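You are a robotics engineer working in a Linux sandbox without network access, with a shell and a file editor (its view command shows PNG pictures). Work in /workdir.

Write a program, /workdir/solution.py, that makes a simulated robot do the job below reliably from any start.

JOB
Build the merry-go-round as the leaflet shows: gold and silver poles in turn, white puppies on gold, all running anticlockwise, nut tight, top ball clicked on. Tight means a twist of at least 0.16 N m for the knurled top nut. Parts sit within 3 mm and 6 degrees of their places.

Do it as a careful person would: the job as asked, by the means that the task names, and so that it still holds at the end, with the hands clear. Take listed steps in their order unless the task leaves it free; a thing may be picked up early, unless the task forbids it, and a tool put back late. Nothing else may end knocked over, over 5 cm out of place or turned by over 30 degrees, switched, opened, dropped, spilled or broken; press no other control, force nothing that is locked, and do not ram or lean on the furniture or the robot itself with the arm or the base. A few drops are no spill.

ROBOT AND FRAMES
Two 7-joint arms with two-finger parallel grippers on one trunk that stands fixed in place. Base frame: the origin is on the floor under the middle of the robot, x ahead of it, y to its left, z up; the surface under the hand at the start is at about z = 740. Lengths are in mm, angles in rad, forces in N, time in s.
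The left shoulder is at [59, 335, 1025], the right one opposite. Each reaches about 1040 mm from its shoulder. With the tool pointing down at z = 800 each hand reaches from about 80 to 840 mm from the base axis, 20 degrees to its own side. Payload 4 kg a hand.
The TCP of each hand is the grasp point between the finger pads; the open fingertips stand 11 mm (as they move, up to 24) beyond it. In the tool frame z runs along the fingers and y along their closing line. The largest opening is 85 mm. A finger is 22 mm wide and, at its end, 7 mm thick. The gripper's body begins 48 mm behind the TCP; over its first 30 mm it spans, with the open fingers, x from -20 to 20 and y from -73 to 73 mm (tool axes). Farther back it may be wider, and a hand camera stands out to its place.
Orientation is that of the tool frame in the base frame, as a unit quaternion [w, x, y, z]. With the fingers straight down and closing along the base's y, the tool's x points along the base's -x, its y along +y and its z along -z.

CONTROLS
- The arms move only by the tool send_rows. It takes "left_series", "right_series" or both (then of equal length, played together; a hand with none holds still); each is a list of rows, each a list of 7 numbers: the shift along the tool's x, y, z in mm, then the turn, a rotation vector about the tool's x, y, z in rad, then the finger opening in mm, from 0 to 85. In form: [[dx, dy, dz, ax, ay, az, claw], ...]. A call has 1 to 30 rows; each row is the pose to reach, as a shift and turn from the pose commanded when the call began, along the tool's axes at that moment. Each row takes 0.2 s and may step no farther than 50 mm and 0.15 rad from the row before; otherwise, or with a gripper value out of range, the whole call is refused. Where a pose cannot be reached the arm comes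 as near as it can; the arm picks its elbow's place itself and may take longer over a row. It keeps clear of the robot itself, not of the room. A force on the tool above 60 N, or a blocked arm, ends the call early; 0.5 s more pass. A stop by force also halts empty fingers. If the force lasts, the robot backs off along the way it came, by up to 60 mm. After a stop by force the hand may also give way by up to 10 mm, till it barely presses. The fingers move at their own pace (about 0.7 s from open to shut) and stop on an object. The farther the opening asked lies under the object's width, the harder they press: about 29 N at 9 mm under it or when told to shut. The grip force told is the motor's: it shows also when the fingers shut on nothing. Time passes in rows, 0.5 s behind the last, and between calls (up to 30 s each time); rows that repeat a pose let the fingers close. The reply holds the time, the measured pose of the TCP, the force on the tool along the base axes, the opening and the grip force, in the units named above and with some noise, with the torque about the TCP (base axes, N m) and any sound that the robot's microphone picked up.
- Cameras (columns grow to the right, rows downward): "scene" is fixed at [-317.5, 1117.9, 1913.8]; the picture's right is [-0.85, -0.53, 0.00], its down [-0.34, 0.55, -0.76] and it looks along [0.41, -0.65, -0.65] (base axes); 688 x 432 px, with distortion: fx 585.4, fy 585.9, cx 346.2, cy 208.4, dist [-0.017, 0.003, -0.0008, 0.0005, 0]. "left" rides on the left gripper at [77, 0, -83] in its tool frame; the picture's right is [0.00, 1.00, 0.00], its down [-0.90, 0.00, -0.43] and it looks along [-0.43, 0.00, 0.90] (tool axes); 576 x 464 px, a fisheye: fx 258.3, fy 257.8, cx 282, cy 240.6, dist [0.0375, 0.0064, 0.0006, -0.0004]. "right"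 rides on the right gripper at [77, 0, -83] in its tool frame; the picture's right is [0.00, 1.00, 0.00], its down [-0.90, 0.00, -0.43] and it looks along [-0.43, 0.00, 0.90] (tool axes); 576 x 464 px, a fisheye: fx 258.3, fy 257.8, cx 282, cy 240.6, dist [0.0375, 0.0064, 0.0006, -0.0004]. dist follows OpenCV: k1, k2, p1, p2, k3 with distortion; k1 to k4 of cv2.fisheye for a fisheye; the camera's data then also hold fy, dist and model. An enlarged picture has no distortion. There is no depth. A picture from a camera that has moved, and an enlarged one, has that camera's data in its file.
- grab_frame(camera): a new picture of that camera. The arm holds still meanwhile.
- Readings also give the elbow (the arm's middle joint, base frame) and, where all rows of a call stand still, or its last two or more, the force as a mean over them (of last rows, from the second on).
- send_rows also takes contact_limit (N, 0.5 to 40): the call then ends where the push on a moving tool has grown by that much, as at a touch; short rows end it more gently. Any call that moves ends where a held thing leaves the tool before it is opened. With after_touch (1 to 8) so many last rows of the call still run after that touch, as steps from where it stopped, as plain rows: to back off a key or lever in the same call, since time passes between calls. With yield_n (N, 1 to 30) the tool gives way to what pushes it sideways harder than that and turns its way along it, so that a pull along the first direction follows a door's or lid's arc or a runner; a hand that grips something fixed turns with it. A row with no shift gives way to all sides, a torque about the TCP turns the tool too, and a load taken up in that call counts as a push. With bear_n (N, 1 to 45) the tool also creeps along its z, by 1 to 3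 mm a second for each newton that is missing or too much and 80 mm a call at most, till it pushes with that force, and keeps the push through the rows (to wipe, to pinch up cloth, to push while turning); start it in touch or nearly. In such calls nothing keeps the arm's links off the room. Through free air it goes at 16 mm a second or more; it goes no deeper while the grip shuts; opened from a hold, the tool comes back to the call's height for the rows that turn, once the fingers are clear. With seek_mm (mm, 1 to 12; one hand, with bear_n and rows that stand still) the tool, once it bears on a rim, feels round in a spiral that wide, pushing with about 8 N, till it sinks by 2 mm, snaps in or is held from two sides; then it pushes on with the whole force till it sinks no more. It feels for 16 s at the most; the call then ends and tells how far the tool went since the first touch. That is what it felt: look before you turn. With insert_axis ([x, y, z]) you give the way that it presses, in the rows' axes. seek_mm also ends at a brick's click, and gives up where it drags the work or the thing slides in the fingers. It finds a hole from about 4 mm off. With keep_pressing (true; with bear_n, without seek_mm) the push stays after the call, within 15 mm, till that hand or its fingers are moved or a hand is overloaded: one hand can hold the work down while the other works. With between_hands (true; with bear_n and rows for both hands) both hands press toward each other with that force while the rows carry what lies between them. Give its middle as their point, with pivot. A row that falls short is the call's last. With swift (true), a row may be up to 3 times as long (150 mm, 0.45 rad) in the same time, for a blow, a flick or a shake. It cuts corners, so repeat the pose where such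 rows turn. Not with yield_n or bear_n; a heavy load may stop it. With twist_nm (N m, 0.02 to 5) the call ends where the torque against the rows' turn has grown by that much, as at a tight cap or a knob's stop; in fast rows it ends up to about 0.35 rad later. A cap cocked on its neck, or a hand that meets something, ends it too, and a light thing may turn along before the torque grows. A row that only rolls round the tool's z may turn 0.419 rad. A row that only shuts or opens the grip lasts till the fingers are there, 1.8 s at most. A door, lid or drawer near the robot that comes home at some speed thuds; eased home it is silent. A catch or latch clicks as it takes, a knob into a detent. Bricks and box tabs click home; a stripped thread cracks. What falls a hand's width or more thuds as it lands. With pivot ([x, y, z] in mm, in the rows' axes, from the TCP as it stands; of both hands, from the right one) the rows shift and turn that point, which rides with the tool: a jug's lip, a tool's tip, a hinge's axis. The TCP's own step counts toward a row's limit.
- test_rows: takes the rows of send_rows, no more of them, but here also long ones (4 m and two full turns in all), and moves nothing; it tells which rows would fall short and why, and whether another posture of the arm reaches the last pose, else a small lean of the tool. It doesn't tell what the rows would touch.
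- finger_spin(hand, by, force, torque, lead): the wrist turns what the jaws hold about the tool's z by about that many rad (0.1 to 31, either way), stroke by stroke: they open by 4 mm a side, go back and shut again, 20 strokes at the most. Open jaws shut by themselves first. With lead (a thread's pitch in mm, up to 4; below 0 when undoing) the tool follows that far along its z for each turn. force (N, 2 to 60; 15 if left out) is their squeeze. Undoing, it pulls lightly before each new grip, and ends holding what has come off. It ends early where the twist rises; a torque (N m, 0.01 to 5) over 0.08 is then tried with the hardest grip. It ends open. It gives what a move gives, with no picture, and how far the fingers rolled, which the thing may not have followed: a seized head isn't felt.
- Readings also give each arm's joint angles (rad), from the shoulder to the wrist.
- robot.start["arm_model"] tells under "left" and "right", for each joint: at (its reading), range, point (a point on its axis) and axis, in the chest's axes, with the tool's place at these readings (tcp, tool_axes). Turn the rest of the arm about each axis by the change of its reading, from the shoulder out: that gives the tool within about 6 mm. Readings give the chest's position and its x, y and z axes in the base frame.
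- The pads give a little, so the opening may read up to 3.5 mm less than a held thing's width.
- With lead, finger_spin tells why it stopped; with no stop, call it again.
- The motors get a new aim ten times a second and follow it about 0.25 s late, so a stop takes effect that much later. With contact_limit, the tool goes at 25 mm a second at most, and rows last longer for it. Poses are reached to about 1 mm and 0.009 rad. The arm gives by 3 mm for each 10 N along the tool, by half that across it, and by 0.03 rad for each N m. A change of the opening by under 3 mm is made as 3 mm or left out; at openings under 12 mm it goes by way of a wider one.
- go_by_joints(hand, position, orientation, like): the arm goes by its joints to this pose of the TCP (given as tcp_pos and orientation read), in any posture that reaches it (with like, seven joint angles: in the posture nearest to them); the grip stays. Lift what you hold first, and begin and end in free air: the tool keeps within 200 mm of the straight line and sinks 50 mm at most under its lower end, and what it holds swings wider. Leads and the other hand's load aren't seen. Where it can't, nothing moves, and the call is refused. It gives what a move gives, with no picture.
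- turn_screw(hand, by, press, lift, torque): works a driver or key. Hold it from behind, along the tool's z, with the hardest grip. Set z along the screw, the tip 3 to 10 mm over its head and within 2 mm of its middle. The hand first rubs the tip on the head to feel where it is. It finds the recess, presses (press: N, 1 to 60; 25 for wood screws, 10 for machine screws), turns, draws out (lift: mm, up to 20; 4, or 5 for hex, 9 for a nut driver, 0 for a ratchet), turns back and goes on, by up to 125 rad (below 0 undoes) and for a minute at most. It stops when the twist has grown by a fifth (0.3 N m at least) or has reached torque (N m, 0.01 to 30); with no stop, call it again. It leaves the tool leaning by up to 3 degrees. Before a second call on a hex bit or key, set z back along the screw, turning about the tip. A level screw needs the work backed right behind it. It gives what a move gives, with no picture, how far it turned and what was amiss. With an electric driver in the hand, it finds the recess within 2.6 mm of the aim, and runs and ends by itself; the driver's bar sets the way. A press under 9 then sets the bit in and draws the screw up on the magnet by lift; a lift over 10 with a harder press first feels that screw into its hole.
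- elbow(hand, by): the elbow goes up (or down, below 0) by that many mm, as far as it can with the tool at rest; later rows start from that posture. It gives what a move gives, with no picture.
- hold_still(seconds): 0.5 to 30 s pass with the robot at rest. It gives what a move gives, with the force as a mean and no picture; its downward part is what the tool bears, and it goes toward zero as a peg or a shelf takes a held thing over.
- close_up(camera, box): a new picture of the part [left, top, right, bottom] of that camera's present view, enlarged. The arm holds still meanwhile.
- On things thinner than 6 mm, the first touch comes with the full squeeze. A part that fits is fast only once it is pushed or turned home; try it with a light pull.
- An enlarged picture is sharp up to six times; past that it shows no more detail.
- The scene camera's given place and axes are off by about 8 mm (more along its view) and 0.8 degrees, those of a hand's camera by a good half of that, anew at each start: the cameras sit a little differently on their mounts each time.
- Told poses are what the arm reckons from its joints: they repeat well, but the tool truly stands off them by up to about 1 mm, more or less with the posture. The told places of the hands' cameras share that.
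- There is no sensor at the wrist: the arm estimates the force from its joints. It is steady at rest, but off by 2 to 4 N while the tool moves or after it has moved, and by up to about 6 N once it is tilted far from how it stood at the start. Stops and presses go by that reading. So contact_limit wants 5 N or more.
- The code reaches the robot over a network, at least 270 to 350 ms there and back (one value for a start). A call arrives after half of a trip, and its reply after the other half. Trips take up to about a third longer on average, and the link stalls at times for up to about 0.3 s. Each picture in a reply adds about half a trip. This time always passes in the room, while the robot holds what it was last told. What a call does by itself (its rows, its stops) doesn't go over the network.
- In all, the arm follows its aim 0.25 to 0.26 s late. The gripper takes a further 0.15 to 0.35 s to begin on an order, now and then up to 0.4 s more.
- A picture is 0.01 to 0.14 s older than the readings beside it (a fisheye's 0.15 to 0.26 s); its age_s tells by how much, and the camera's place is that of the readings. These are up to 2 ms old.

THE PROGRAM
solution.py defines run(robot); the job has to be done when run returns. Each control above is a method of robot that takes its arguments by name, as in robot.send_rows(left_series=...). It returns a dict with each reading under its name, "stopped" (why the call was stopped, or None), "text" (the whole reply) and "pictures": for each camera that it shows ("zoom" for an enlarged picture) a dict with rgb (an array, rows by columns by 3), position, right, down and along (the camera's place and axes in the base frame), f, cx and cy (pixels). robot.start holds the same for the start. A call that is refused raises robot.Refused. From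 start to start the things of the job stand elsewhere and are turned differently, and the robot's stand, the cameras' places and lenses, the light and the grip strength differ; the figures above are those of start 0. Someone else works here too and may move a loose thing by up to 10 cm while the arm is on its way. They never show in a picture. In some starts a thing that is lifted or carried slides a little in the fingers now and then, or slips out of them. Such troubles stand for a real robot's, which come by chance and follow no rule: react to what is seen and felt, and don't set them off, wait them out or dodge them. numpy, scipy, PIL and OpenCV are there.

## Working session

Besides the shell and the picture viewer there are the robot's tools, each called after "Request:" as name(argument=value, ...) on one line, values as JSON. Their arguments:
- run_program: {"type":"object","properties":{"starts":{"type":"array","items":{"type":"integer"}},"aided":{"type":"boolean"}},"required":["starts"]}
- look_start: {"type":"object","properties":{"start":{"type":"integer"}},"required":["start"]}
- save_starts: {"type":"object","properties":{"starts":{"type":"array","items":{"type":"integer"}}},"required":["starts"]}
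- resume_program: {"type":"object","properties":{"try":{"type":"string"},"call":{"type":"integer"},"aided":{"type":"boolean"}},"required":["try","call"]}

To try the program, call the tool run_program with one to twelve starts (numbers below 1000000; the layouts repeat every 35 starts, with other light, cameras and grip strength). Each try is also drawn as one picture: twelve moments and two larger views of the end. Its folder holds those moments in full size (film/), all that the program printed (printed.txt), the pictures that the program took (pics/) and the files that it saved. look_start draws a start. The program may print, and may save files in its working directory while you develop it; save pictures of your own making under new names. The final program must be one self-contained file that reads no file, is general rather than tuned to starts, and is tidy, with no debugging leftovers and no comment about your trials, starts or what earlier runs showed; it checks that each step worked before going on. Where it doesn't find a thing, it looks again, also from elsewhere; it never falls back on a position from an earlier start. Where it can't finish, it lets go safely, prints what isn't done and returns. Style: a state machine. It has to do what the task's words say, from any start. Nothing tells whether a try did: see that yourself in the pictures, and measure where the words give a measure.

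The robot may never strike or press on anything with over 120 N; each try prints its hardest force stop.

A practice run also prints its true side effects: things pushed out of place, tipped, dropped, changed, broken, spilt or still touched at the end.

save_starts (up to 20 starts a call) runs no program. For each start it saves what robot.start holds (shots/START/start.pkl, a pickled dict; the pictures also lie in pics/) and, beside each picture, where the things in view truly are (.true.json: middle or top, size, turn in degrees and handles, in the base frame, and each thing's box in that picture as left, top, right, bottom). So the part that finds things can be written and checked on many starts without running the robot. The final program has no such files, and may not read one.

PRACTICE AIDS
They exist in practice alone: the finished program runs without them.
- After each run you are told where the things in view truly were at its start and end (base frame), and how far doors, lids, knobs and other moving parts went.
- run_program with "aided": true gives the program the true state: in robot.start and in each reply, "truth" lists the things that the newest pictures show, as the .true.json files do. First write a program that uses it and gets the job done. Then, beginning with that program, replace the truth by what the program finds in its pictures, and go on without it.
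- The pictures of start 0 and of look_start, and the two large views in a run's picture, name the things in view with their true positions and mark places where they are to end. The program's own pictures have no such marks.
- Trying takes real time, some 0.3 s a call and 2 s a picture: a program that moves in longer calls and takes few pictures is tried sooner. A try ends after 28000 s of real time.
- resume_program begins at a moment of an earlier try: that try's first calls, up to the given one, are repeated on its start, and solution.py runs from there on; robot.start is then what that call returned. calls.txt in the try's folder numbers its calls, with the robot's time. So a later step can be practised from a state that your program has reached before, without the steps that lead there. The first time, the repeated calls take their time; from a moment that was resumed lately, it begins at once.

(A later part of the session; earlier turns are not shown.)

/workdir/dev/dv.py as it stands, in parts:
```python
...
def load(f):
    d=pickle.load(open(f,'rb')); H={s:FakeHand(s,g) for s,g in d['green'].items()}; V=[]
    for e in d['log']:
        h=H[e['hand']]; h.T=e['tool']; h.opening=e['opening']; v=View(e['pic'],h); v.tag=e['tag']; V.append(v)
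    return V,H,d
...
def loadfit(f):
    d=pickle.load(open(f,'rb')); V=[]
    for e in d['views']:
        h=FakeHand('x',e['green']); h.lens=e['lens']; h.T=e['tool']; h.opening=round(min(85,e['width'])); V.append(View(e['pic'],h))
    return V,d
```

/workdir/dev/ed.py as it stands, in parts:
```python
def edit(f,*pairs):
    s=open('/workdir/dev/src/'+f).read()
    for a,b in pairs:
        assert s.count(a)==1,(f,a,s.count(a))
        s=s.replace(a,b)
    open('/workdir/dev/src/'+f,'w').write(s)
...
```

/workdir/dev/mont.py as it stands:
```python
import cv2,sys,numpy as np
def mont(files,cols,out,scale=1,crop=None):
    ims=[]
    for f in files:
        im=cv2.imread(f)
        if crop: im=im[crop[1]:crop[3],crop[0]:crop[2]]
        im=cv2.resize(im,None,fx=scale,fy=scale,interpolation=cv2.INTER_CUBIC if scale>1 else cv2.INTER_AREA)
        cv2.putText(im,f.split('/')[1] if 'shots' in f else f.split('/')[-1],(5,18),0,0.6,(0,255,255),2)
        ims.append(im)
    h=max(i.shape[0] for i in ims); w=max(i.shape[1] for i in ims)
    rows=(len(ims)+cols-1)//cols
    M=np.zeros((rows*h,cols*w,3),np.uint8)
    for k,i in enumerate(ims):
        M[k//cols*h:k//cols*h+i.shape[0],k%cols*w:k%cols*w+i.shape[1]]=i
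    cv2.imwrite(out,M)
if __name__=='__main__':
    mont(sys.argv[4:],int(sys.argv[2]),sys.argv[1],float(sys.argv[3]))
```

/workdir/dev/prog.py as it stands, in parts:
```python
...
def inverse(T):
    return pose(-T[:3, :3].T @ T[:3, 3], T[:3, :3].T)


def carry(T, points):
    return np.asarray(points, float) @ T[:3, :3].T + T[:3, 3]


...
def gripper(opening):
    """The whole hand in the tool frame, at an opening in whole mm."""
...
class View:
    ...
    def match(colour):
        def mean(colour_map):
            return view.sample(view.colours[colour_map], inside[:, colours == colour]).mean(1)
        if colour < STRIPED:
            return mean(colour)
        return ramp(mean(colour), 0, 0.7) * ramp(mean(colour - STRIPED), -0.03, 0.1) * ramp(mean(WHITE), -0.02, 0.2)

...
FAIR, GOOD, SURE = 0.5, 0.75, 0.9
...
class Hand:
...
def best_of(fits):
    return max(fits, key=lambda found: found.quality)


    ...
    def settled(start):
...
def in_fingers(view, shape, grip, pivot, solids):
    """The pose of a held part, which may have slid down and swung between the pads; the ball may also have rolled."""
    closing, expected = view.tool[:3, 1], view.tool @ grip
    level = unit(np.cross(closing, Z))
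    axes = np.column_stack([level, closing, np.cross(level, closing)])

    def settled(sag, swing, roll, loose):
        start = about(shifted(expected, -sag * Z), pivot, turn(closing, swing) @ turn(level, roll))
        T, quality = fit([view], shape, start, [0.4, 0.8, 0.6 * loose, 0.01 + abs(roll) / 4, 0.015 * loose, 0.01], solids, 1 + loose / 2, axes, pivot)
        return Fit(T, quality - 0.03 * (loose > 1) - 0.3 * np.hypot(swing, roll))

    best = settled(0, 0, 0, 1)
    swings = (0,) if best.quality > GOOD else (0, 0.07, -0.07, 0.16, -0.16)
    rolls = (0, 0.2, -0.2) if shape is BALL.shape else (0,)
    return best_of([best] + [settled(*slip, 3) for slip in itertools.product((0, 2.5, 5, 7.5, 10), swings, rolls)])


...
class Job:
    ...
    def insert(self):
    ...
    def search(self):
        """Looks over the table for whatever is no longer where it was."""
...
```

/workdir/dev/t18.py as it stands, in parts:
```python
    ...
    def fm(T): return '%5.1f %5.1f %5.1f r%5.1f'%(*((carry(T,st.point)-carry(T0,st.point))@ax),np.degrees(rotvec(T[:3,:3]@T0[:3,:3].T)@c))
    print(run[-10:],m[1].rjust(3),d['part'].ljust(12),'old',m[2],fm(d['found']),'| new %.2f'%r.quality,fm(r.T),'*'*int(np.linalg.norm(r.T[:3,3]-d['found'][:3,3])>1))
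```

View /workdir/runs/041_start0/fits/055_insert.jpg

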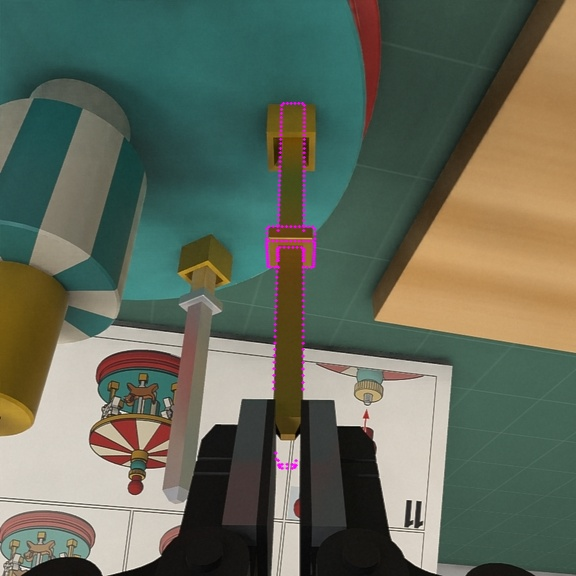

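```bash
cd /workdir; grep -n "unscrew\|finger_spin\|!!\|UNDER look" runs/041_start3/log.txt | cut -c1-420 | head -40; echo; grep -h "finger_spin" runs/040*/log.txt | cut -c1-420
```

```text
371:   TWIST call 735 finger_spin screw nut ('white', 0) at -86: (0.0, 0) -> (-6.0, 0)
372:   call 735 finger_spin stopped=None {'fingers rolled': 16.005, 'strokes': 6}  right: F=[0.3, -1.5, -0.2] w=41.5 p=[485.8, -75.2, 965.5]
373:   call 736 finger_spin stopped=None {'fingers rolled': 13.788, 'strokes': 5}  right: F=[-1.0, 0.4, 0.2] w=41.5 p=[485.5, -75.6, 962.9]
374:   call 737 finger_spin stopped=the twist at the wrist rose to the torque asked for {'fingers rolled': 7.662, 'strokes': 5}  right: F=[-1.2, -1.5, 1.4] w=41.5 p=[485.9, -75.8, 960.6]
383:   UNDER look_under white puppy q=0.75 twist=-5.9 astray=0.2 lean=0.1 true=[(-6.0, 0)]
385:[746 t=1670 real=2273] unscrew nut
389:   call 758 finger_spin stopped=None {'fingers rolled': -16.005, 'strokes': 6} t: 1768.1 left_tcp_pos: [299.9, 460.4, 1084.8] left_orientation: [0.001, 0.261, 0.965, -0.001] left_contact_force: [1.4, -0.7, -0.6] left_mean force: [1.37, -0.72, -0.6] left_wrist_torque: [0.05, 0.18 right: F=[-0.4, -1.7, -0.4] w=41.5 p=[485.8, -75.2, 965.2]
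390:   call 759 finger_spin stopped=None {'fingers rolled': -12.566, 'strokes': 5} t: 1838.2 left_tcp_pos: [299.9, 460.4, 1084.8] left_orientation: [0.001, 0.261, 0.965, -0.001] left_contact_force: [1.0, -1.1, -1.4] left_mean force: [1.0, -1.12, -1.37] left_wrist_torque: [-0.01, 0.1 right: F=[-0.6, -2.0, -1.7] w=41.5 p=[485.7, -75.1, 968.8]
391:   call 760 finger_spin stopped=None {'fingers rolled': -10.821, 'strokes': 6} t: 1917.9 left_tcp_pos: [299.9, 460.4, 1084.8] left_orientation: [0.001, 0.261, 0.965, -0.001] left_contact_force: [0.9, -0.7, -2.4] left_mean force: [0.88, -0.69, -2.43] left_wrist_torque: [0.02, 0.0 right: F=[1.0, -1.7, 0.7] w=42.0 p=[484.8, -75.0, 972.2]
392:   TWIST call 761 finger_spin unscrew nut ('brown', 6) at 94: (0.0, 0) -> (-6.0, 0)
393:   TWIST call 761 finger_spin unscrew nut ('silver', 6) at 94: (1.0, 0) -> (-5.0, 0)
394:   call 761 finger_spin stopped=the grip shut on nothing {'fingers rolled': -1.868, 'strokes': 3} t: 1950.7 left_tcp_pos: [299.9, 460.4, 1084.8] left_orientation: [0.001, 0.261, 0.965, -0.001] left_contact_force: [1.5, -0.4, -2.0] left_mean force: [1.45, -0.43, -2.01] left_wrist_torque: [0.05, 0.0 right: F=[0.3, -1.2, 0.3] w=0.0 p=[485.7, -74.5, 978.4]
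395:  !! unscrew: the nut does not come off: the grip shut on nothing
398:[763 t=1954 real=2877] unscrew nut
402:  !! unscrew: the base is not where it was
407:[801 t=2018 real=2930] unscrew nut
411:  !! unscrew: the base is not where it was
416:[840 t=2082 real=2982] unscrew nut
420:  !! unscrew: the base is not where it was
425:[869 t=2131 real=3024] unscrew nut
429:  !! unscrew: the base is not where it was
434:[908 t=2192 real=3076] unscrew nut
438:  !! unscrew: the base is not where it was
443:[947 t=2258 real=3133] unscrew nut
447:  !! unscrew: the base is not where it was
452:[976 t=2311 real=3175] unscrew nut
456:  !! unscrew: the base is not where it was
461:[1014 t=2382 real=3225] unscrew nut
465:  !! unscrew: the base is not where it was
468:  !! Not done: nut (unscrew), nut (take_off), bead (take_off), canopy (take_off), turntable (review), canopy (choose), bead (choose), nut (choose), nut (screw), turntable (look_under), top ball (choose)

   TWIST call 717 finger_spin screw nut ('silver', 2) at -100: (1.0, 2) -> (0.0, 4)
   TWIST call 717 finger_spin screw nut ('brown', 2) at -101: (1.0, 2) -> (0.0, 4)
   call 717 finger_spin stopped=None {'fingers rolled': 15.708, 'strokes': 6}  left: F=[-0.7, 1.0, -0.1] w=41.5 p=[565.6, 20.6, 965.8]
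   call 718 finger_spin stopped=None {'fingers rolled': 12.392, 'strokes': 5}  left: F=[-0.1, -0.1, 0.4] w=41.5 p=[565.6, 20.3, 964.7]
   call 719 finger_spin stopped=the twist at the wrist rose to the torque asked for {'fingers rolled': 9.442, 'strokes': 6}  left: F=[-0.6, 0.8, 1.8] w=41.5 p=[565.7, 20.7, 963.5]
   call 775 finger_spin stopped=None {'fingers rolled': -14.137, 'strokes': 6} t: 1826.2 left_tcp_pos: [565.9, 20.1, 962.7] left_orientation: [0.003, 0.455, 0.891, -0.003] left_contact_force: [-0.4, 0.7, -0.6] left_mean force: [-0.49, 0.72, -0.71] left_wrist_torque: [-0.08, -0.1 left: F=[-0.4, 0.7, -0.6] w=41.5 p=[565.9, 20.1, 962.7]
   call 776 finger_spin stopped=None {'fingers rolled': -12.741, 'strokes': 5} t: 1896.3 left_tcp_pos: [565.2, 20.6, 965.5] left_orientation: [0.007, 0.38, 0.925, 0.005] left_contact_force: [-1.1, -0.5, 0.4] left_mean force: [-1.09, -0.46, 0.37] left_wrist_torque: [0.17, -0.23,  left: F=[-1.1, -0.5, 0.4] w=41.5 p=[565.2, 20.6, 965.5]
   call 777 finger_spin stopped=it has come off its thread and is still held {'fingers rolled': -12.741, 'strokes': 5} t: 1964.5 left_tcp_pos: [565.0, 19.3, 973.1] left_orientation: [0.003, 0.298, 0.954, 0.008] left_contact_force: [0.4, -0.4, 1.3] left_wrist_torque: [0.05, 0.0, 0.1] left_width: 27.5 left_grip_force: 3 left: F=[0.4, -0.4, 1.3] w=27.5 p=[565.0, 19.3, 973.1]
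   call 1083 finger_spin stopped=None {'fingers rolled': 15.882, 'strokes': 6}  left: F=[-0.4, 0.7, -0.4] w=41.5 p=[565.0, 20.7, 965.7]
   call 1084 finger_spin stopped=None {'fingers rolled': 15.708, 'strokes': 6}  left: F=[1.1, 0.6, 0.6] w=41.5 p=[565.3, 20.8, 963.8]
   call 1085 finger_spin stopped=the twist at the wrist rose to the torque asked for {'fingers rolled': 5.864, 'strokes': 4}  left: F=[1.4, 0.4, 1.4] w=41.5 p=[564.7, 20.9, 963.2]
```

```bash
cd /workdir; grep -h "held#" runs/0[23]*/log.txt runs/04*/log.txt | python3 -c "
import sys,re
import numpy as np
n=0
for l in sys.stdin:
    m=re.search(r'q=([\d.]+) at \[(.*?)\] d=\[(.*?)\] rot=\[(.*?)\] lean=(\S*)(.*)',l)
    d=np.array(m[3].split(),float); r=np.array(m[4].split(),float); n+=1
    if np.linalg.norm(d)>3 or np.linalg.norm(r)>4: print(l.strip()[:160])
print(n)
" | tail -70; cat dev/src/30_vision.py | sed -n 120,272p
```

```text
held#12 q=0.78 at [554.6  13.2 985.3] d=[-0.3  0.4 -0.3] rot=[ 4.8 -1.4 -0.1] lean=5.5
held#89 q=0.87 at [539.3 -55.  888.1] d=[ 1.5 -1.3 -6.7] rot=[ 1.4 -0.4  0.5] lean=1.6
held#110 q=0.82 at [494.   -5.5 888.4] d=[ 0.2 -1.9 -6.1] rot=[ 0.4 -0.6 -0.1] lean=1.2
held#148 q=0.93 at [600.6 -30.  889.8] d=[ 2.3  0.4 -4. ] rot=[0.2 0.5 0. ] lean=0.5
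held#165 q=0.85 at [598.7 -37.5 889.5] d=[ 1.7  0.1 -5.7] rot=[-1.  -0.7 -0. ] lean=0.7
held#40 q=0.90 at [489.1  -5.4 884.8] d=[ 1.5 -0.5 -4.8] rot=[-0.9 -1.2  0. ] lean=1.6
held#72 q=0.84 at [641.9 -45.  893. ] d=[-0.2 -0.2 -3.2] rot=[0.4 1.  0.1] lean=0.7 true-[ 0.5 -0.4 -1. ]
held#154 q=0.96 at [579.5 -23.9 997. ] d=[-0.1 -0.1 -7.9] rot=[0.3 0.4 0. ] lean=0.5
held#185 q=0.71 at [580.  -22.6 972.8] d=[  1.1  -0.1 -10.4] rot=[10.3 -0.4 -0. ] lean=10.1
held#55 q=0.89 at [352.4 126.9 878.5] d=[ -0.    0.2 -10.2] rot=[0.4 1.  0. ] lean=1.1 true-[ 0.2 -0.4 10.5]
held#49 q=0.79 at [425.8 -96.7 885.4] d=[-0.   0.1 -2.4] rot=[ 2.7 -8.2 -0. ] lean=8.8 true-[-5.4 -3.3  1.2]
held#35 q=0.97 at [482.6  25.6 981.9] d=[ 0.1 -0.2 -3.7] rot=[-1.1 -0.4 -0. ] lean=1.0 true-[-1.6 -0.6  1.1]
held#38 q=0.90 at [483.3  24.8 978.6] d=[ 0.1 -0.4 -7.6] rot=[ 2.3  1.4 -0. ] lean=2.8 true-[-0.3 -1.8  2.4]
held#168 q=0.70 at [426.1 -62.7 984.8] d=[ 0.2 -0.4  1.4] rot=[-9.9  4.4  0. ] lean=10.7
held#103 q=0.84 at [530.2  49.7 887.2] d=[-0.2 -0.1 -9.6] rot=[-5.5 -0.5 -0.1] lean=5.4 true-[0.8 1.2 0.1]
held#212 q=0.86 at [595.3  58.1 982.2] d=[ 0.1 -0.   0. ] rot=[-2.8  8.7 -0.1] lean=9.5
held#72 q=0.77 at [606.1 -80.  894.6] d=[-0.1 -0.3 -3. ] rot=[0.  1.2 0. ] lean=1.4 true-[ 1.2  0.2 -1.6]
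held#153 q=0.94 at [541.4 -89.4 969.3] d=[ 0.4 -0.  -4.2] rot=[ 0.1 -0.2 -0. ] lean=0.2
held#31 q=0.94 at [500.2  45.1 883.9] d=[-0.   0.  -3.6] rot=[ 0.7  0.5 -0.1] lean=0.9 true-[0.3 0.5 1.2]
held#88 q=0.80 at [456.1 -57.3 893.3] d=[-0.  -0.1 -3. ] rot=[-0.4 -0.   0.1] lean=0.8 true-[-0.  -0.  -1.4]
held#18 q=0.82 at [499.2 -82.  979.8] d=[-0.4  0.  -7.5] rot=[-4.7 -1.6 -0. ] lean=5.1 true-[-1.2  2.1  0.2]
held#49 q=0.84 at [372.3  32.8 885.4] d=[-0.1  0.3 -3.5] rot=[ 0.3 -1.3 -0. ] lean=1.8 true-[-1.1 -1.   2.6]
held#89 q=0.93 at [438.3 121.1 891.9] d=[-0.2 -0.  -4.3] rot=[ 0.7 -0.3 -0.1] lean=1.0 true-[-0.2  0.2 -2. ]
held#108 q=0.85 at [446.2 177.5 892. ] d=[ 0.3 -0.  -4.2] rot=[-2.  -0.2 -0.1] lean=2.3 true-[-0.1 -0.7 -0.9]
held#80 q=0.70 at [580.4 -42.1 894.8] d=[-0.1  0.2 -1.5] rot=[-0.8 -5.  -0.2] lean=4.8 true-[ 0.7 -0.1  2.3]
held#83 q=0.81 at [419.1   3.3 890.9] d=[ 0.1  0.3 -5.3] rot=[ 0.3  0.5 -0.1] lean=0.6 true-[-0.2  0.3 -1. ]
held#122 q=0.95 at [471.8 108.1 998.7] d=[-0.1 -0.  -6.7] rot=[-0.3 -0.   0. ] lean=0.3
held#3 q=0.85 at [420.2 499.7 753.6] d=[ 0.1 -0.1 -2.2] rot=[-3.2 -3.2  0. ] lean=4.7 true-[ 1.7 -1.7  1.9]
held#55 q=0.75 at [420.7  74.1 876.7] d=[ -0.1   0.2 -12.1] rot=[-2.   8.6 -0. ] lean=8.9 true-[ 6.1  0.2 -6. ]
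held#68 q=0.73 at [615.7  37.1 892.5] d=[ 0.1  0.1 -3.9] rot=[-1.  -0.4 -0.1] lean=0.8 true-[ 0.8 -0.3 -0.6]
held#89 q=0.73 at [564.4  75.9 895.4] d=[-0.   0.2 -1.4] rot=[-0.4 -4.6  0.2] lean=4.9 true-[-0.4 -0.   1.6]
held#73 q=0.69 at [597.7  -2.3 894.3] d=[ 0.2  0.1 -3.3] rot=[-1.7 -1.  -0. ] lean=2.0 true-[-0.1 -0.6 -1.3]
held#98 q=0.81 at [540.   33.9 892.3] d=[-0.   0.2 -4. ] rot=[ 0.  -2.  -0.1] lean=2.1 true-[ 0.2  0.1 -0.3]
818
        """The edge points of a shape that this view shows, in the shape's frame."""
        points, across, outer = shape.contour(carry(inverse(T), self.eye), most, lambda points: self.frames(carry(T, points)))
        seen = self.sees(carry(T, points), solids)
        return points[seen], across[seen], outer[seen]

    def edges(self, points, across, reach):
        """How far along `across` the nearest clear edge lies from each point, and how clear it is."""
        grain = self.grain(points.mean(0))
        reach = max(reach, 1.5 * grain)
        steps = np.linspace(-1.5 * reach, 1.5 * reach, 2 * int(min(3 * reach / grain, 40)) + 3)
        blur = max(1.0, (steps[1] - steps[0]) / grain)
        tones = self.sample(self.tones(blur), points[:, None] + steps[:, None] * across[:, None])
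        slope = np.linalg.norm(np.gradient(tones, axis=1), axis=2) * blur * grain / (steps[1] - steps[0])
        left, middle, right = slope[:, :-2], slope[:, 1:-1], slope[:, 2:]
        merit = np.where((middle >= left) & (middle > right), np.sqrt(middle) * np.exp(-0.5 * (steps[1:-1] / reach) ** 2), 0)
        best = np.arange(len(points)), merit.argmax(1)
        nudge = (left[best] - right[best]) / (2 * (left[best] - 2 * middle[best] + right[best]) - 1e-9)
        return (steps[1:-1][best[1]] + np.clip(nudge, -1, 1) * (steps[1] - steps[0]),
                ramp(middle[best] - 3 * self.noise, 0, 0.22) * (merit[best] > 0))


def likeness(view, shape, T, shifts, solids, pace):
    """How much the view looks like the shape at each of these shifts from T, and how much of it is in view."""
    eye = carry(inverse(T), view.eye)
    inside, colours, share = shape.face(eye, 90, lambda points: view.frames(carry(T, points)))
    seen = view.sees(carry(T, inside), solids)
    share *= seen.sum() / max(len(seen), 1)
    rim, across, outer = view.contour(shape, T, solids, 90) if share > 0.1 else ([], [], [])
    if len(rim) < 12:
        return np.zeros(len(shifts)), 0.0
    inside, colours = carry(T, inside[seen])[None] + shifts[:, None], colours[seen]
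    rim, across = carry(T, rim)[None] + shifts[:, None], across @ T[:3, :3].T
    grain = view.grain(T[:3, 3])
    blur = max(1.0, 0.5 * pace / grain)

    def step(way):
        ahead, behind = (view.sample(view.tones(blur), rim + sign * blur * grain * way) for sign in (1, -1))
        return ramp(np.linalg.norm(ahead - behind, axis=-1), 0.1, 1.2)

    def match(colour):
        def mean(colour_map):
            return view.sample(view.colours[colour_map], inside[:, colours == colour]).mean(1)
        if colour < STRIPED:
            return mean(colour)
        return ramp(mean(colour), 0, 0.7) * ramp(mean(colour - STRIPED), -0.03, 0.1) * ramp(mean(WHITE), -0.02, 0.2)

    sharp = (step(across) - 0.7 * step(np.cross(across, unit(view.eye - T[:3, 3])))).mean(1)
    tints = [(match(colour), np.sqrt(count)) for colour, count in Counter(colours).items() if colour != PLAIN and count > 2]
    if not tints:
        return 2 * sharp * (1 - view.sample(view.colours[GOLD], inside).mean(1)), share
    tint = np.exp(np.average([np.log(share + 0.03) for share, _ in tints], 0, [weight for _, weight in tints]))
    main = Counter(colours[colours != PLAIN]).most_common(1)[0][0]
    spill = 0.0
    if outer.any():
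        spill = view.sample(view.colours[main], rim[:, outer] + (2.5 * grain + 0.6 * pace) * across[outer]).mean(1)
    return tint * (1 - 0.8 * spill) ** 2 * (0.5 + np.maximum(sharp, 0)), share


def scan(views, shape, starts, reach, pace, solids):
    """The likeliest pose among level shifts of the given poses, with its likeness."""
    steps = np.arange(-round(reach / pace), round(reach / pace) + 1) * pace
    shifts = np.array([(x, y, 0.0) for x in steps for y in steps])
    best = (-1.0, starts[0])
    for T in starts:
        scores, shares = zip(*[likeness(view, shape, T, shifts, solids, pace) for view in views])
        total = np.array(shares) @ np.array(scores) / max(sum(shares), 0.6)
        if total.max() > best[0]:
            best = (float(total.max()), shifted(T, shifts[total.argmax()]))
    return best


def robust_step(rows, gaps, weights, scale, stiffness, pull):
    """The step that closes the gaps best, heeding outliers ever less, against springs to the start."""
    step = np.zeros(rows.shape[1])
    for k in range(8):
        heed = weights / (1 + ((gaps - rows @ step) / (0.15 + 0.3 * scale * 0.7 ** k)) ** 2)
        step = np.linalg.solve(rows.T @ (rows * heed[:, None]) + np.diag(stiffness), rows.T @ (heed * gaps) - stiffness * pull)
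    return step


def narrowing(reach, least):
    return [*np.geomspace(max(reach, least), least, 2 + int(3 * np.log(max(reach / least, 1)))), least]


Fit = namedtuple('Fit', 'T quality')
FAIR, GOOD, SURE = 0.5, 0.75, 0.9


def share_found(across, gap, clear, grain):
    """The share of a shape's edges that the picture shows; edges of a rare direction count for more."""
    alike = ((across @ across.T) ** 8).mean(1)
    return float(np.average((clear > 0.1) & (np.abs(gap) < 0.3 + grain), weights=1 / (alike + 0.08)))


def fit(views, shape, T, doubt, solids, reach=2.5, axes=np.eye(3), pivot=None):
    """Lays the shape's edges on those of the pictures.

    `doubt` tells how far T may be off along and about the three axes. The quality is the share of
    edges that were found, in the view that fits worst.
    """
    pivot = shape.middle if pivot is None else pivot
    stiffness, moved = 1 / np.array([*doubt, 0.2]) ** 2, np.zeros(7)
    for k, scale in enumerate(narrowing(reach, 0.5)):
        if k % 3 == 0:
            contours = [(view, *view.contour(shape, T, solids, 320)[:2]) for view in views]
            contours = [contour for contour in contours if len(contour[1]) > 25]
            if not contours:
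                return Fit(T, 0.0)
        centre, rows, gaps, weights, found = carry(T, pivot), [], [], [], []
        for view, points, across in contours:
            points, across = carry(T, points), across @ T[:3, :3].T
            gap, clear = view.edges(points, across, scale)
            grain = view.grain(centre)
            rows.append(np.c_[across @ axes, np.cross(points - centre, across) @ axes, np.ones(len(gap))])
            gaps.append(gap - moved[6])
            weights.append(clear * 25 / (0.1 + grain) ** 2 / max(len(gap), 150))
            found.append((across, gap, clear, grain))
        step = robust_step(np.vstack(rows), np.concatenate(gaps), np.concatenate(weights), scale, stiffness, moved)
        moved += step
        swing = turn(axes @ step[3:6], 1)
        T = pose(centre + axes @ step[:3] - swing @ centre, swing) @ T
    return Fit(T, min(share_found(*edges) for edges in found))


def calibrate(views, shape, T, solids):
    """Corrects the place of the hand's camera from views from all sides of one thing, whose height is known."""
    hand = views[0].hand
    stiffness = 1 / np.array([50, 50, 0.01, 0.3] + [10] * 3 + [0.03] * 3 + [0.3, 1]) ** 2
    apparent = []
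    for view in views:
        rough = scan([view], shape, [T], 15, 1.5, solids)[1]
        rough = scan([view], shape, [rough], 3, 1, solids)[1]
        apparent.append(fit([view], shape, rough, [3, 3, 3, 0.01, 0.01, 0.03], solids).T)
    for scale in (1.5, 2, 1.5, 1, 0.7, 0.5, 0.5):
        rows, gaps, weights, found = [], [], [], []
        for view, seeming in zip(views, apparent):
            local, across, _ = view.contour(shape, seeming, solids, 320)
            if len(local) < 40:
                return Fit(T, 0.0)
            points, across = carry(seeming, local), across @ seeming[:3, :3].T
            gap, clear = view.edges(points, across, scale)
            camera, grain = (view.tool @ hand.lens)[:3, :3], view.grain(T[:3, 3])
            rows.append(np.c_[across, np.cross(points - T[:3, 3], across)[:, 2], -across @ camera,
                              -np.cross(points - view.eye, across) @ camera, np.ones(len(gap)), np.full(len(gap), grain)])
            gaps.append(gap + ((points - carry(T, local)) * across).sum(1))
            weights.append(clear)
            found.append(share_found(across, gap, clear, grain))
        step = robust_step(np.vstack(rows), np.concatenate(gaps), np.concatenate(weights),
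                           scale if apparent[0] is T else 30, stiffness, 0)
        T = pose(T[:3, 3] + step[:3], turn(Z, step[3]) @ T[:3, :3])
        hand.lens = hand.lens @ pose(step[4:7], turn(step[7:10], 1))
        apparent = [T] * len(views)
    return Fit(T, float(min(found)))
```

```bash
cd /workdir; grep -l "in_fingers" dev/t*.py; cat dev/dv.py | head -50; grep -H "held#49 q=0.79\|held#55 q=0.89\|held#185 q=0.71\|held#103 q=0.84" runs/*/log.txt | cut -c1-200; du -sh runs; df -h /workdir | tail -1; sed -n 1,120p dev/src/30_vision.py
```

```text
dev/t18.py
dev/t19.py
dev/t21.py
from prog import *
import pickle,time,sys
class FakeHand:
    def __init__(s,side,green): s.side=side; s.green=green; s.lens=LENS; s.load=None
    def bodies(s,T): return [(gripper(s.opening),T)]
def load(f):
    d=pickle.load(open(f,'rb')); H={s:FakeHand(s,g) for s,g in d['green'].items()}; V=[]
    for e in d['log']:
        h=H[e['hand']]; h.T=e['tool']; h.opening=e['opening']; v=View(e['pic'],h); v.tag=e['tag']; V.append(v)
    return V,H,d
def plane(v,o,a,b,ra,rb,res,step=5,img=None):
    us=np.arange(ra[0],ra[1],res); ws=np.arange(rb[1],rb[0],-res)
    P=np.array(o,float)+us[None,:,None]*np.array(a,float)+ws[:,None,None]*np.array(b,float)
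    im=v.sample(v.picture['rgb'] if img is None else img,P)[...,::-1].copy(); ov=im.copy()
    for u in range(int(np.ceil(ra[0]/step))*step,int(ra[1]),step):
        x=int(round((u-ra[0])/res)); cv2.line(ov,(x,0),(x,len(ws)),(255,0,0),1)
        if u%(2*step)==0: [cv2.putText(i,str(u),(x+2,12),0,0.4,(255,0,0),1) for i in (im,ov)]
    for w in range(int(np.ceil(rb[0]/step))*step,int(rb[1]),step):
        y=int(round((rb[1]-w)/res)); cv2.line(ov,(0,y),(len(us),y),(255,0,0),1)
        if w%(2*step)==0: [cv2.putText(i,str(w),(2,y-2),0,0.4,(255,0,0),1) for i in (im,ov)]
    return cv2.addWeighted(im,0.7,ov,0.3,0)
def tile(ims,cols,out='/workdir/dev/m1.png',width=None):
    rows=[]
    for k in range(0,len(ims),cols):
        r=ims[k:k+cols]; h=max(i.shape[0] for i in r); rows.append(np.hstack([np.pad(i,((0,h-i.shape[0]),(0,3),(0,0))) for i in r]))
    w=max(r.shape[1] for r in rows); M=np.vstack([np.pad(r,((0,3),(0,w-r.shape[1]),(0,0))) for r in rows])
    if width: M=cv2.resize(M,None,fx=width/w,fy=width/w,interpolation=cv2.INTER_AREA)
    cv2.imwrite(out,M)
def draw(v,items,scale=1,solids=(),text=None):
    im=cv2.resize(v.picture['rgb'][...,::-1].copy(),None,fx=scale,fy=scale,interpolation=cv2.INTER_CUBIC)
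    for shape,T in items:
        P=v.contour(shape,T,list(solids),400)[0]
        for u in pixels(v.picture,v.local(carry(T,P))): cv2.circle(im,tuple(np.round(((u+0.5)*scale-0.5)*8).astype(int).tolist()),6,(255,0,255),-1,cv2.LINE_AA,3)
    if text: cv2.putText(im,text,(5,22),0,0.7,(0,0,0),4); cv2.putText(im,text,(5,22),0,0.7,(0,255,255),2)
    return im
def classes(v):
    pal={RED:(0,0,255),TEAL:(255,200,0),GOLD:(0,230,255),WHITE:(255,255,255),BROWN:(0,60,140),WOOD:(120,160,200),GREEN:(0,90,0)}
    im=np.zeros(v.picture['rgb'].shape,np.float32)
    for c in (GREEN,WOOD,BROWN,WHITE,TEAL,RED,GOLD): a=v.colours[c][...,None]; im=im*(1-a)+a*np.array(pal[c],np.float32)
    return im.astype(np.uint8)
def truth(d,n): return [np.array(t['centre']) for t in d['truth'] if n in t['name']]
def fitparams(name,make,x0,views,names,solids=(),Ls=(8,5,3,2,1.5,1,1),h=0.5):
    x=np.array(x0,float); hs=np.ones(len(x))*h
    def resid(x,M):
        sh,T=make(x); r=[]
        for v,Q,n,w,P0 in M:
            P,m,s=sh.contour(carry(inverse(T),v.eye),3000); P=carry(T,P); m=m@T[:3,:3].T
            D=np.linalg.norm(P0[:,None]-P[None],axis=2)+15*(1-n@m.T); j=D.argmin(1)
            r.append(((Q-P[j])*m[j]).sum(1))
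        return np.concatenate(r)
runs/026_start10/log.txt:   held#185 q=0.71 at [580.  -22.6 972.8] d=[  1.1  -0.1 -10.4] rot=[10.3 -0.4 -0. ] lean=10.1
runs/026_start13/log.txt:   held#55 q=0.89 at [352.4 126.9 878.5] d=[ -0.    0.2 -10.2] rot=[0.4 1.  0. ] lean=1.1 true-[ 0.2 -0.4 10.5]
runs/026_start3/log.txt:   held#49 q=0.79 at [425.8 -96.7 885.4] d=[-0.   0.1 -2.4] rot=[ 2.7 -8.2 -0. ] lean=8.8 true-[-5.4 -3.3  1.2]
runs/026_start6/log.txt:   held#103 q=0.84 at [465.  135.9 896.6] d=[ 0.3 -0.1  0.3] rot=[ 0.4  0.2 -0.1] lean=0.4 true-[-0.7  0.4 -1.7]
runs/034_start18/log.txt:   held#103 q=0.84 at [530.2  49.7 887.2] d=[-0.2 -0.1 -9.6] rot=[-5.5 -0.5 -0.1] lean=5.4 true-[0.8 1.2 0.1]
21G	runs
/dev/vda        252G   22G   60G  28% /
# ---------------------------------------------------------------- seeing

def chroma(rgb):
    """Redness, blueness and brightness, as logarithms."""
    red, green, blue = np.moveaxis(np.log(rgb.astype(np.float32) + 6), -1, 0)
    return np.stack([red - green, blue - green, green], -1)


def table_colour(rgb):
    """The chroma of the green cutting mat, against which all colours are judged."""
    values = chroma(cv2.blur(rgb, (3, 3))).reshape(-1, 3)
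    middle = np.array([-0.32, -0.15])
    for reach in (0.18, 0.1, 0.06):
        middle = np.median(values[np.linalg.norm(values[:, :2] - middle[:2], axis=1) < reach], axis=0)
    return middle


def ramp(values, nothing, full):
    return np.clip((values - nothing) / (full - nothing), 0, 1)


def pixels(picture, local):
    """Where points of the camera's frame lie in its picture."""
    side, depth = local[..., :2], local[..., 2:]
    if picture.get('model') == 'fisheye':
        radius = np.maximum(np.linalg.norm(side, axis=-1, keepdims=True), 1e-6)
        angle = np.arctan2(radius, depth)
        side = side / radius * angle * np.polyval([*picture['dist'][::-1], 1], angle ** 2)
    else:
        side = side / np.maximum(depth, 1e-3)
    return side * [picture['f'], picture.get('fy', picture['f'])] + [picture['cx'], picture['cy']]


def in_frame(picture, local, border=3):
    spot = pixels(picture, local)
    inside = (spot > border) & (spot < np.array(picture['rgb'].shape[1::-1]) - border)
    return inside.all(-1) & (unit(local)[..., 2] > 0.5)


class View:
    """A picture of a hand's camera, with the pose that the hand had."""

    def __init__(self, picture, hand):
        self.picture, self.hand = picture, hand
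        axes = orthonormal(np.column_stack([picture['right'], picture['down'], picture['along']]))
        self.tool = pose(hand.T[:3, 3], axes @ LENS[:3, :3].T)
        self.screens = hand.bodies(self.tool)
        self.blurs = {}

    @property
    def eye(self):
        return carry(self.tool, self.hand.lens[:3, 3])

    def local(self, points):
        return carry(inverse(self.tool @ self.hand.lens), points)

    def grain(self, point):
        """The size of a pixel at this point, in mm."""
        return np.linalg.norm(point - self.eye) / self.picture['f']

    def frames(self, points):
        return in_frame(self.picture, self.local(points))

    def sees(self, points, solids):
        seen = self.frames(points)
        for shape, T in self.screens + solids:
            if seen.any():
                back = inverse(T)
                seen[seen] = ~shape.hides(carry(back, points[seen]), carry(back, self.eye))
        return seen

    def sample(self, image, points):
        spot = pixels(self.picture, self.local(points)).astype(np.float32)
        return cv2.remap(image, spot[..., 0], spot[..., 1], cv2.INTER_LINEAR, borderMode=cv2.BORDER_REPLICATE)

    def tones(self, blur):
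        """The blurred picture on a scale where equal steps stand out equally."""
        blur = round(2 * blur) / 2
        if blur not in self.blurs:
            scale = 120 / np.exp(self.hand.green[2])
            self.blurs[blur] = cv2.GaussianBlur(np.sqrt(self.picture['rgb'].astype(np.float32) * np.float32(scale) + 8), (0, 0), blur)
        return self.blurs[blur]

    def noise(self):
        """The slope that the tones have where there is no edge."""
        tones = self.tones(1)
        return np.median(np.linalg.norm(tones[2::4, ::4] - tones[:-2:4, ::4], axis=2)) / 2

    def colours(self):
        """For each colour, how well each pixel matches it."""
        rgb = cv2.GaussianBlur(self.picture['rgb'], (0, 0), 0.6 if self.picture['f'] < 400 else 1.2)
        red, blue, light = np.moveaxis((chroma(rgb) - self.hand.green).astype(np.float32), -1, 0)
        maps = {RED: ramp(red, 0.75, 0.95) * ramp(blue + 0.2 * red, -0.12, 0.05),
                TEAL: ramp(blue - 0.35 * red, 0.06, 0.13) * ramp(red, 0.22, 0.1) * ramp(light, -0.9, -0.6),
                GOLD: np.maximum(ramp(blue + 0.75 * red, -0.05, -0.2) * ramp(blue, -0.25, -0.4),
                                 ramp(blue + 1.5 * red, 0.5, 0.38) * ramp(blue, -0.02, -0.1) * ramp(light, 0.3, 0.45)),
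                WHITE: ramp(red, 0.15, 0.24) * ramp(red, 0.58, 0.47) * ramp(blue, -0.12, -0.02) * ramp(light, 0.1, 0.35),
                BROWN: ramp(red - 0.5 * blue, 0.76, 0.9) * ramp(blue + 0.2 * red, 0.0, -0.1),
                WOOD: ramp(red, 0.36, 0.46) * ramp(red, 0.95, 0.8) * ramp(blue, -0.02, -0.1) * ramp(blue, -0.6, -0.45),
                GREEN: ramp(np.hypot(red, 1.5 * blue), 0.24, 0.14)}
        return maps | {colour + STRIPED: np.maximum(maps[colour], maps[WHITE]) for colour in (RED, TEAL)}

    def unexplained(self, colour, solids):
        """Where the picture shows this colour and none of the known things accounts for it."""
        known = np.zeros(self.picture['rgb'].shape[:2], np.uint8)
        for shape, T in solids:
            own = shape.colours % STRIPED == colour % STRIPED
            if colour == WHITE or colour >= STRIPED:
                own |= (shape.colours == WHITE) | (shape.colours >= STRIPED) | (shape is SILVER_POLE.shape)
            points = carry(T, shape.skin[own, 0])
            points = points[in_frame(self.picture, self.local(points), -20)]
            reach = int(np.clip(shape.radius / 30, 2, 8) / self.grain(T[:3, 3]) + 1.5)
            for spot in pixels(self.picture, self.local(points)).round().astype(int).tolist():
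                cv2.circle(known, spot, reach, 1, -1)
        return self.colours[colour] * (1 - known)

    def contour(self, shape, T, solids, most):
        """The edge points of a shape that this view shows, in the shape's frame."""
```

```bash
cd /workdir/dev; cat t21.py; grep -n "def gripper" -A32 src/*.py | cut -d- -f3- | head -60; python3 - <<'E'
import pickle
d=pickle.load(open('/workdir/runs/041_start0/fits/055.pkl','rb'))
print(d.keys(), d['shape']); print([t for t in d['truth'] if 'gold' in t['name']] if isinstance(d['truth'],list) else d['truth'].keys())
E
python3 mont.py m1.png 2 1 ../runs/026_start3/fits/049_insert.jpg ../runs/026_start13/fits/055_insert.jpg
```

```text
"""in_fingers: recover synthetic slides"""
from dv import *
import prog as P,re,os
K={k.name:k for k in vars(P).values() if isinstance(k,Kind)}
for run in sys.argv[1:]:
  for l in open(run+'/log.txt'):
    m=re.match(r'\s+held#(\d+) q=([\d.]+)',l)
    if not m or (run.endswith('024_start1') and int(m[1])>68): continue
    V,d=loadfit(f'{run}/fits/{int(m[1]):03d}.pkl'); v=V[0]; k=K[d['part']]; sh=k.shape; T0=d['T']; w=d['views'][0]['width']
    v.screens=[(gripper(round(w-1.5)),v.tool)]; g=inverse(v.tool)@T0
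    st=min(k.grips,key=lambda s:abs(s.width-w)+np.linalg.norm(carry(g,s.point)-carry(s.grip,s.point)))
    r=in_fingers(v,sh,g,st.point,[]); c=v.tool[:3,1]; lv=unit(np.cross(c,Z)); ax=np.column_stack([lv,c,np.cross(lv,c)])
    def fm(T): return '%4.1f %4.1f %4.1f r%4.1f'%(*((carry(T,st.point)-carry(T0,st.point))@ax),np.degrees(rotvec(T[:3,:3]@T0[:3,:3].T)@c))
    e=[]
    for sag,sw in ((2,0),(4,0.03),(7,-0.08)):
        r2=in_fingers(v,sh,inverse(v.tool)@about(shifted(r.T,sag*Z),st.point,turn(c,sw)),st.point,[]); dd=(r2.T[:3,3]-r.T[:3,3])@ax; e.append('%4.1f/%4.1f'%(dd[0],dd[2]))
    print(run[-10:],m[1].rjust(3),d['part'][:11].ljust(11),'old',m[2],fm(d['found']),'| %.2f'%r.quality,fm(r.T),'|',*e)
src/15_arm.py:27:def gripper_body():
    palm = prism([(-20, -48), (20, -48), (41, -80), (41, -100), (-41, -100), (-41, -80)], 20, spacing=5)
    wrist = lathe([(0, -76), (20, -76), (32, -93), (39, -95), (39, -142), (46, -150), (46, -356), (0, -356)], spacing=9)
    return (palm.at(pose(R=turn(Z, np.pi / 2))) + wrist + block(12, 21, -123, -82, spacing=4).at(pose([-37, 0, 0]))
            + block(18, 17, -30, -4, spacing=5).at(LENS) + prism([(37, -128), (37, -113), (70, -98), (70, -113)], 12, spacing=6)
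            + block(24, 47, -176, -128, spacing=8).at(pose([59, 0, 0])))


@functools.cache
src/15_arm.py:36:def gripper(opening):
    """The whole hand in the tool frame, at an opening in whole mm."""
    pad, tip = opening / 2, fingertip(opening)
    knuckle = (55 + 7 * opening / 85, -63 - 24 * opening / 85)
    finger = (block(11, 3.75, tip - 37.5, tip, spacing=2.5).at(pose([0, pad + 3.75, 0]))
              + block(9, 3, tip - 40, tip - 5, spacing=3).at(pose([0, pad + 10, 0]))
              + bar((13.2, -77), (pad + 7.5, tip - 45), 19.5, 6.5, 4)
              + bar((pad + 25.5, tip - 51), knuckle, 13.5, 6.5, 4)
              + bar((pad + 9, tip - 44), (pad + 25.5, tip - 51), 13.5, 6, 5)
              + bar((30, -83), knuckle, 13.5, 6.5, 6))
    return gripper_body() + finger + finger.at(pose(R=turn(Z, np.pi)))


class Arm:
    """The kinematics of one arm, from the robot's own model of it."""
    SWIVELS = np.radians(np.arange(-84, 85, 7.0))

    def __init__(self, model, chest):
        self.rest, (self.low, self.high) = np.array(model['at']), np.array(model['range']).T
        self.points, self.axes = carry(chest, model['point']), unit(model['axis']) @ chest[:3, :3].T
        self.tool = chest @ pose(model['tcp'], orthonormal(np.transpose(model['tool_axes'])))
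        self.shoulder, elbow, wrist = self.points[1::2]
        self.side = np.sign(self.shoulder[1])
        self.columns = np.array([self.shoulder, self.shoulder * [1, -1, 1], chest[:3, 3]])[:, :2]
        self.upper, self.lower, self.hand = np.linalg.norm(np.diff([self.shoulder, elbow, wrist, self.tool[:3, 3]], axis=0), axis=1)
        rough = self.chain(unit(elbow - self.shoulder)[None], unit(wrist - elbow)[None], self.tool)
        self.signs = np.sign((rough[0, 1:-1] * self.axes).sum(1))
        rough[0, 1:-1] = self.axes * self.signs[:, None]
        self.rest_twists = self.twists(rough)[0]

    @staticmethod
    def chain(upper, lower, tool):
        first = unit(np.cross(Z, upper))
dict_keys(['views', 'T', 'found', 'state', 'part', 'tag', 'shape', 'solids', 'truth']) gold pole
[{'name': 'gold pole', 'centre': [499.0, -6.0, 827.0], 'size': [11.0, 11.0, 96.0], 'yaw': -106.0, 'tilt': 0, 'foot_top_z': [779.0, 875.0]}, {'name': 'gold pole', 'centre': [392.0, -34.0, 827.0], 'size': [11.0, 11.0, 96.0], 'yaw': -136.0, 'tilt': 0, 'foot_top_z': [779.0, 875.0]}, {'name': 'gold pole', 'centre': [421.0, 73.0, 834.0], 'size': [11.0, 11.0, 96.0], 'yaw': 104.0, 'tilt': 0, 'foot_top_z': [786.0, 882.0]}]
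```

View /workdir/dev/m1.png

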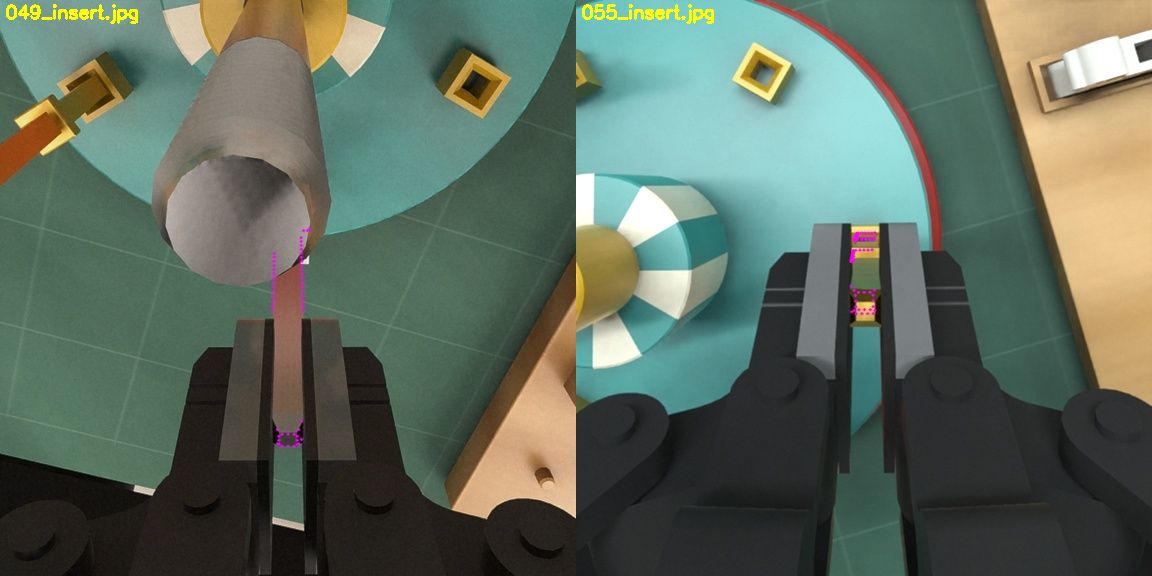

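```bash
cd /workdir/dev; cp -r src src_v7; cp prog.py prog_old.py; grep -n "def loadfit" -A12 dv.py; python3 - <<'E'
import sys; sys.path.insert(0,'.')
from ed import edit
edit('55_find.py',
("""    return best_of([best] + [settled(*slip, 3) for slip in itertools.product((0, 2.5, 5, 7.5, 10), swings, rolls)])""",
"""    for sags in np.arange(0, 25, 2.5).reshape(2, -1):
        best = best_of([best] + [settled(*slip, 3) for slip in itertools.product(sags, swings, rolls)])
        if best.quality > GOOD + 0.05 and np.linalg.norm(carry(best.T, pivot) - carry(expected, pivot)) < 6:
            break
    return best"""))
E
python3 build.py
cat > t34.py <<'E'
"""in_fingers old vs new against truth"""
from dv import *
import prog as P,prog_old as O,re,os
K={k.name:k for k in vars(P).values() if isinstance(k,Kind)}; KO={k.name:k for k in vars(O).values() if isinstance(k,O.Kind)}
n=0
for run in sys.argv[1:]:
  for l in open(run+'/log.txt'):
    m=re.match(r'\s+held#(\d+) q=([\d.]+) at \[(.*?)\] d=\[(.*?)\]',l)
    if not m or (float(m[2])>0.85 and np.linalg.norm(np.array(m[4].split(),float))<3): continue
    V,d=loadfit(f'{run}/fits/{int(m[1]):03d}.pkl'); v=V[0]; k=K[d['shape']]; sh=k.shape; T0=d['T']; w=d['views'][0]['width']
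    v.screens=[(gripper(round(w-1.5)),v.tool)]; g=inverse(v.tool)@T0
    pivot=carry(inverse(d['found']),np.array(m[3].split(),float)); solids=[(K[a].shape,b) for a,b in d['solids']]
    t=time.time(); r=in_fingers(v,sh,g,pivot,solids); t=time.time()-t; n+=1
    def err(T):
        pts=carry(T,sh.skin[:,0]); mid=(pts.min(0)+pts.max(0))/2
        c=[np.array(x['centre'])-mid for x in (d['truth'] or []) if k.name.split()[-1].replace('spacer','column') in x['name']]
        return min(c,key=np.linalg.norm).round(1) if c else None
    e0,e1=err(d['found']),err(r.T); moved=np.linalg.norm(carry(r.T,sh.middle)-carry(d['found'],sh.middle))
    if moved>0.7 or (e1 is not None and 2.8<np.linalg.norm(e1)<30): print(run[-11:],m[1],d['shape'],'old',m[2],e0,'new %.2f'%r.quality,e1,'moved %.1f'%moved,'t %.1f'%t,flush=True)
print(n)
E
(python3 t34.py ../runs/041_start* > /tmp/a.txt &  python3 t34.py ../runs/03[4-9]_start* > /tmp/b.txt; wait); cat /tmp/a.txt /tmp/b.txt
```

```text
82:def loadfit(f):
83-    d=pickle.load(open(f,'rb')); V=[]
84-    for e in d['views']:
85-        h=FakeHand('x',e['green']); h.lens=e['lens']; h.T=e['tool']; h.opening=round(min(85,e['width'])); V.append(View(e['pic'],h))
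86-    return V,d
/041_start0 3 bearing ring old 0.85 [ 1.7 -1.7  1.9] new 0.85 [ 1.7 -1.7  1.9] moved 0.0 t 1.3
/041_start0 55 gold pole old 0.75 [ 6.1  0.2 -6. ] new 0.97 [ 0.1 -1.3  0. ] moved 8.5 t 3.4
/041_start2 89 brown puppy old 0.79 [-0.4  0.6 -1. ] new 0.78 [-0.3  0.6 -0.7] moved 0.9 t 3.6
28
034_start20 88 white puppy old 0.85 [-0.1 -2.4 -1.9] new 0.81 [-0.1 -2.4 -1.9] moved 0.0 t 0.5
034_start25 49 silver pole old 0.84 [-1.1 -1.   2.6] new 0.84 [-1.1 -1.   2.6] moved 0.0 t 1.8Traceback (most recent call last):
  File "/workdir/dev/t34.py", line 7, in <module>
    for l in open(run+'/log.txt'):
             ~~~~^^^^^^^^^^^^^^^^
FileNotFoundError: [Errno 2] No such file or directory: '../runs/035_start52/log.txt'
```

```bash
cd /workdir; python3 - <<'E'
import re,glob,collections
import numpy as np
S=collections.defaultdict(list)
for f in sorted(glob.glob('runs/03[3-9]*/log.txt')+glob.glob('runs/04*/log.txt')):
    st=None
    for l in open(f):
        m=re.match(r'\[(\d+) t=(\d+) real=(\d+)\] (\w+) ?(.*)',l)
        if m: st=(m[4],m[5].split()[-1] if m[5] else ''); continue
        m=re.match(r'\s+loc#(\d+) q=([\d.]+) at \[(.*?)\] d=\[(.*?)\] rot=\[(.*?)\]',l)
        if m and abs(float(m[3].split()[2])-786)<2.5 and st[0] in('aim','review','look_under') and st[1] in('pole','puppy','turntable'):
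            r=float(m[5].split()[2]); S[st].append(r)
            if abs(r)>6: print(f,m[1],st,m[2],r)
for k,v in S.items(): print(k,len(v),np.percentile(np.abs(v),[50,90,99,100]).round(1))
E
```

```text
runs/034_start18/log.txt 145 ('review', 'turntable') 0.81 9.2
('aim', 'pole') 167 [0.3 0.9 2.  2.3]
('aim', 'puppy') 295 [0.  0.2 0.8 3. ]
('review', 'turntable') 423 [0.1 0.5 3.  9.2]
('look_under', 'turntable') 70 [0.1 0.9 3.1 5.9]
```

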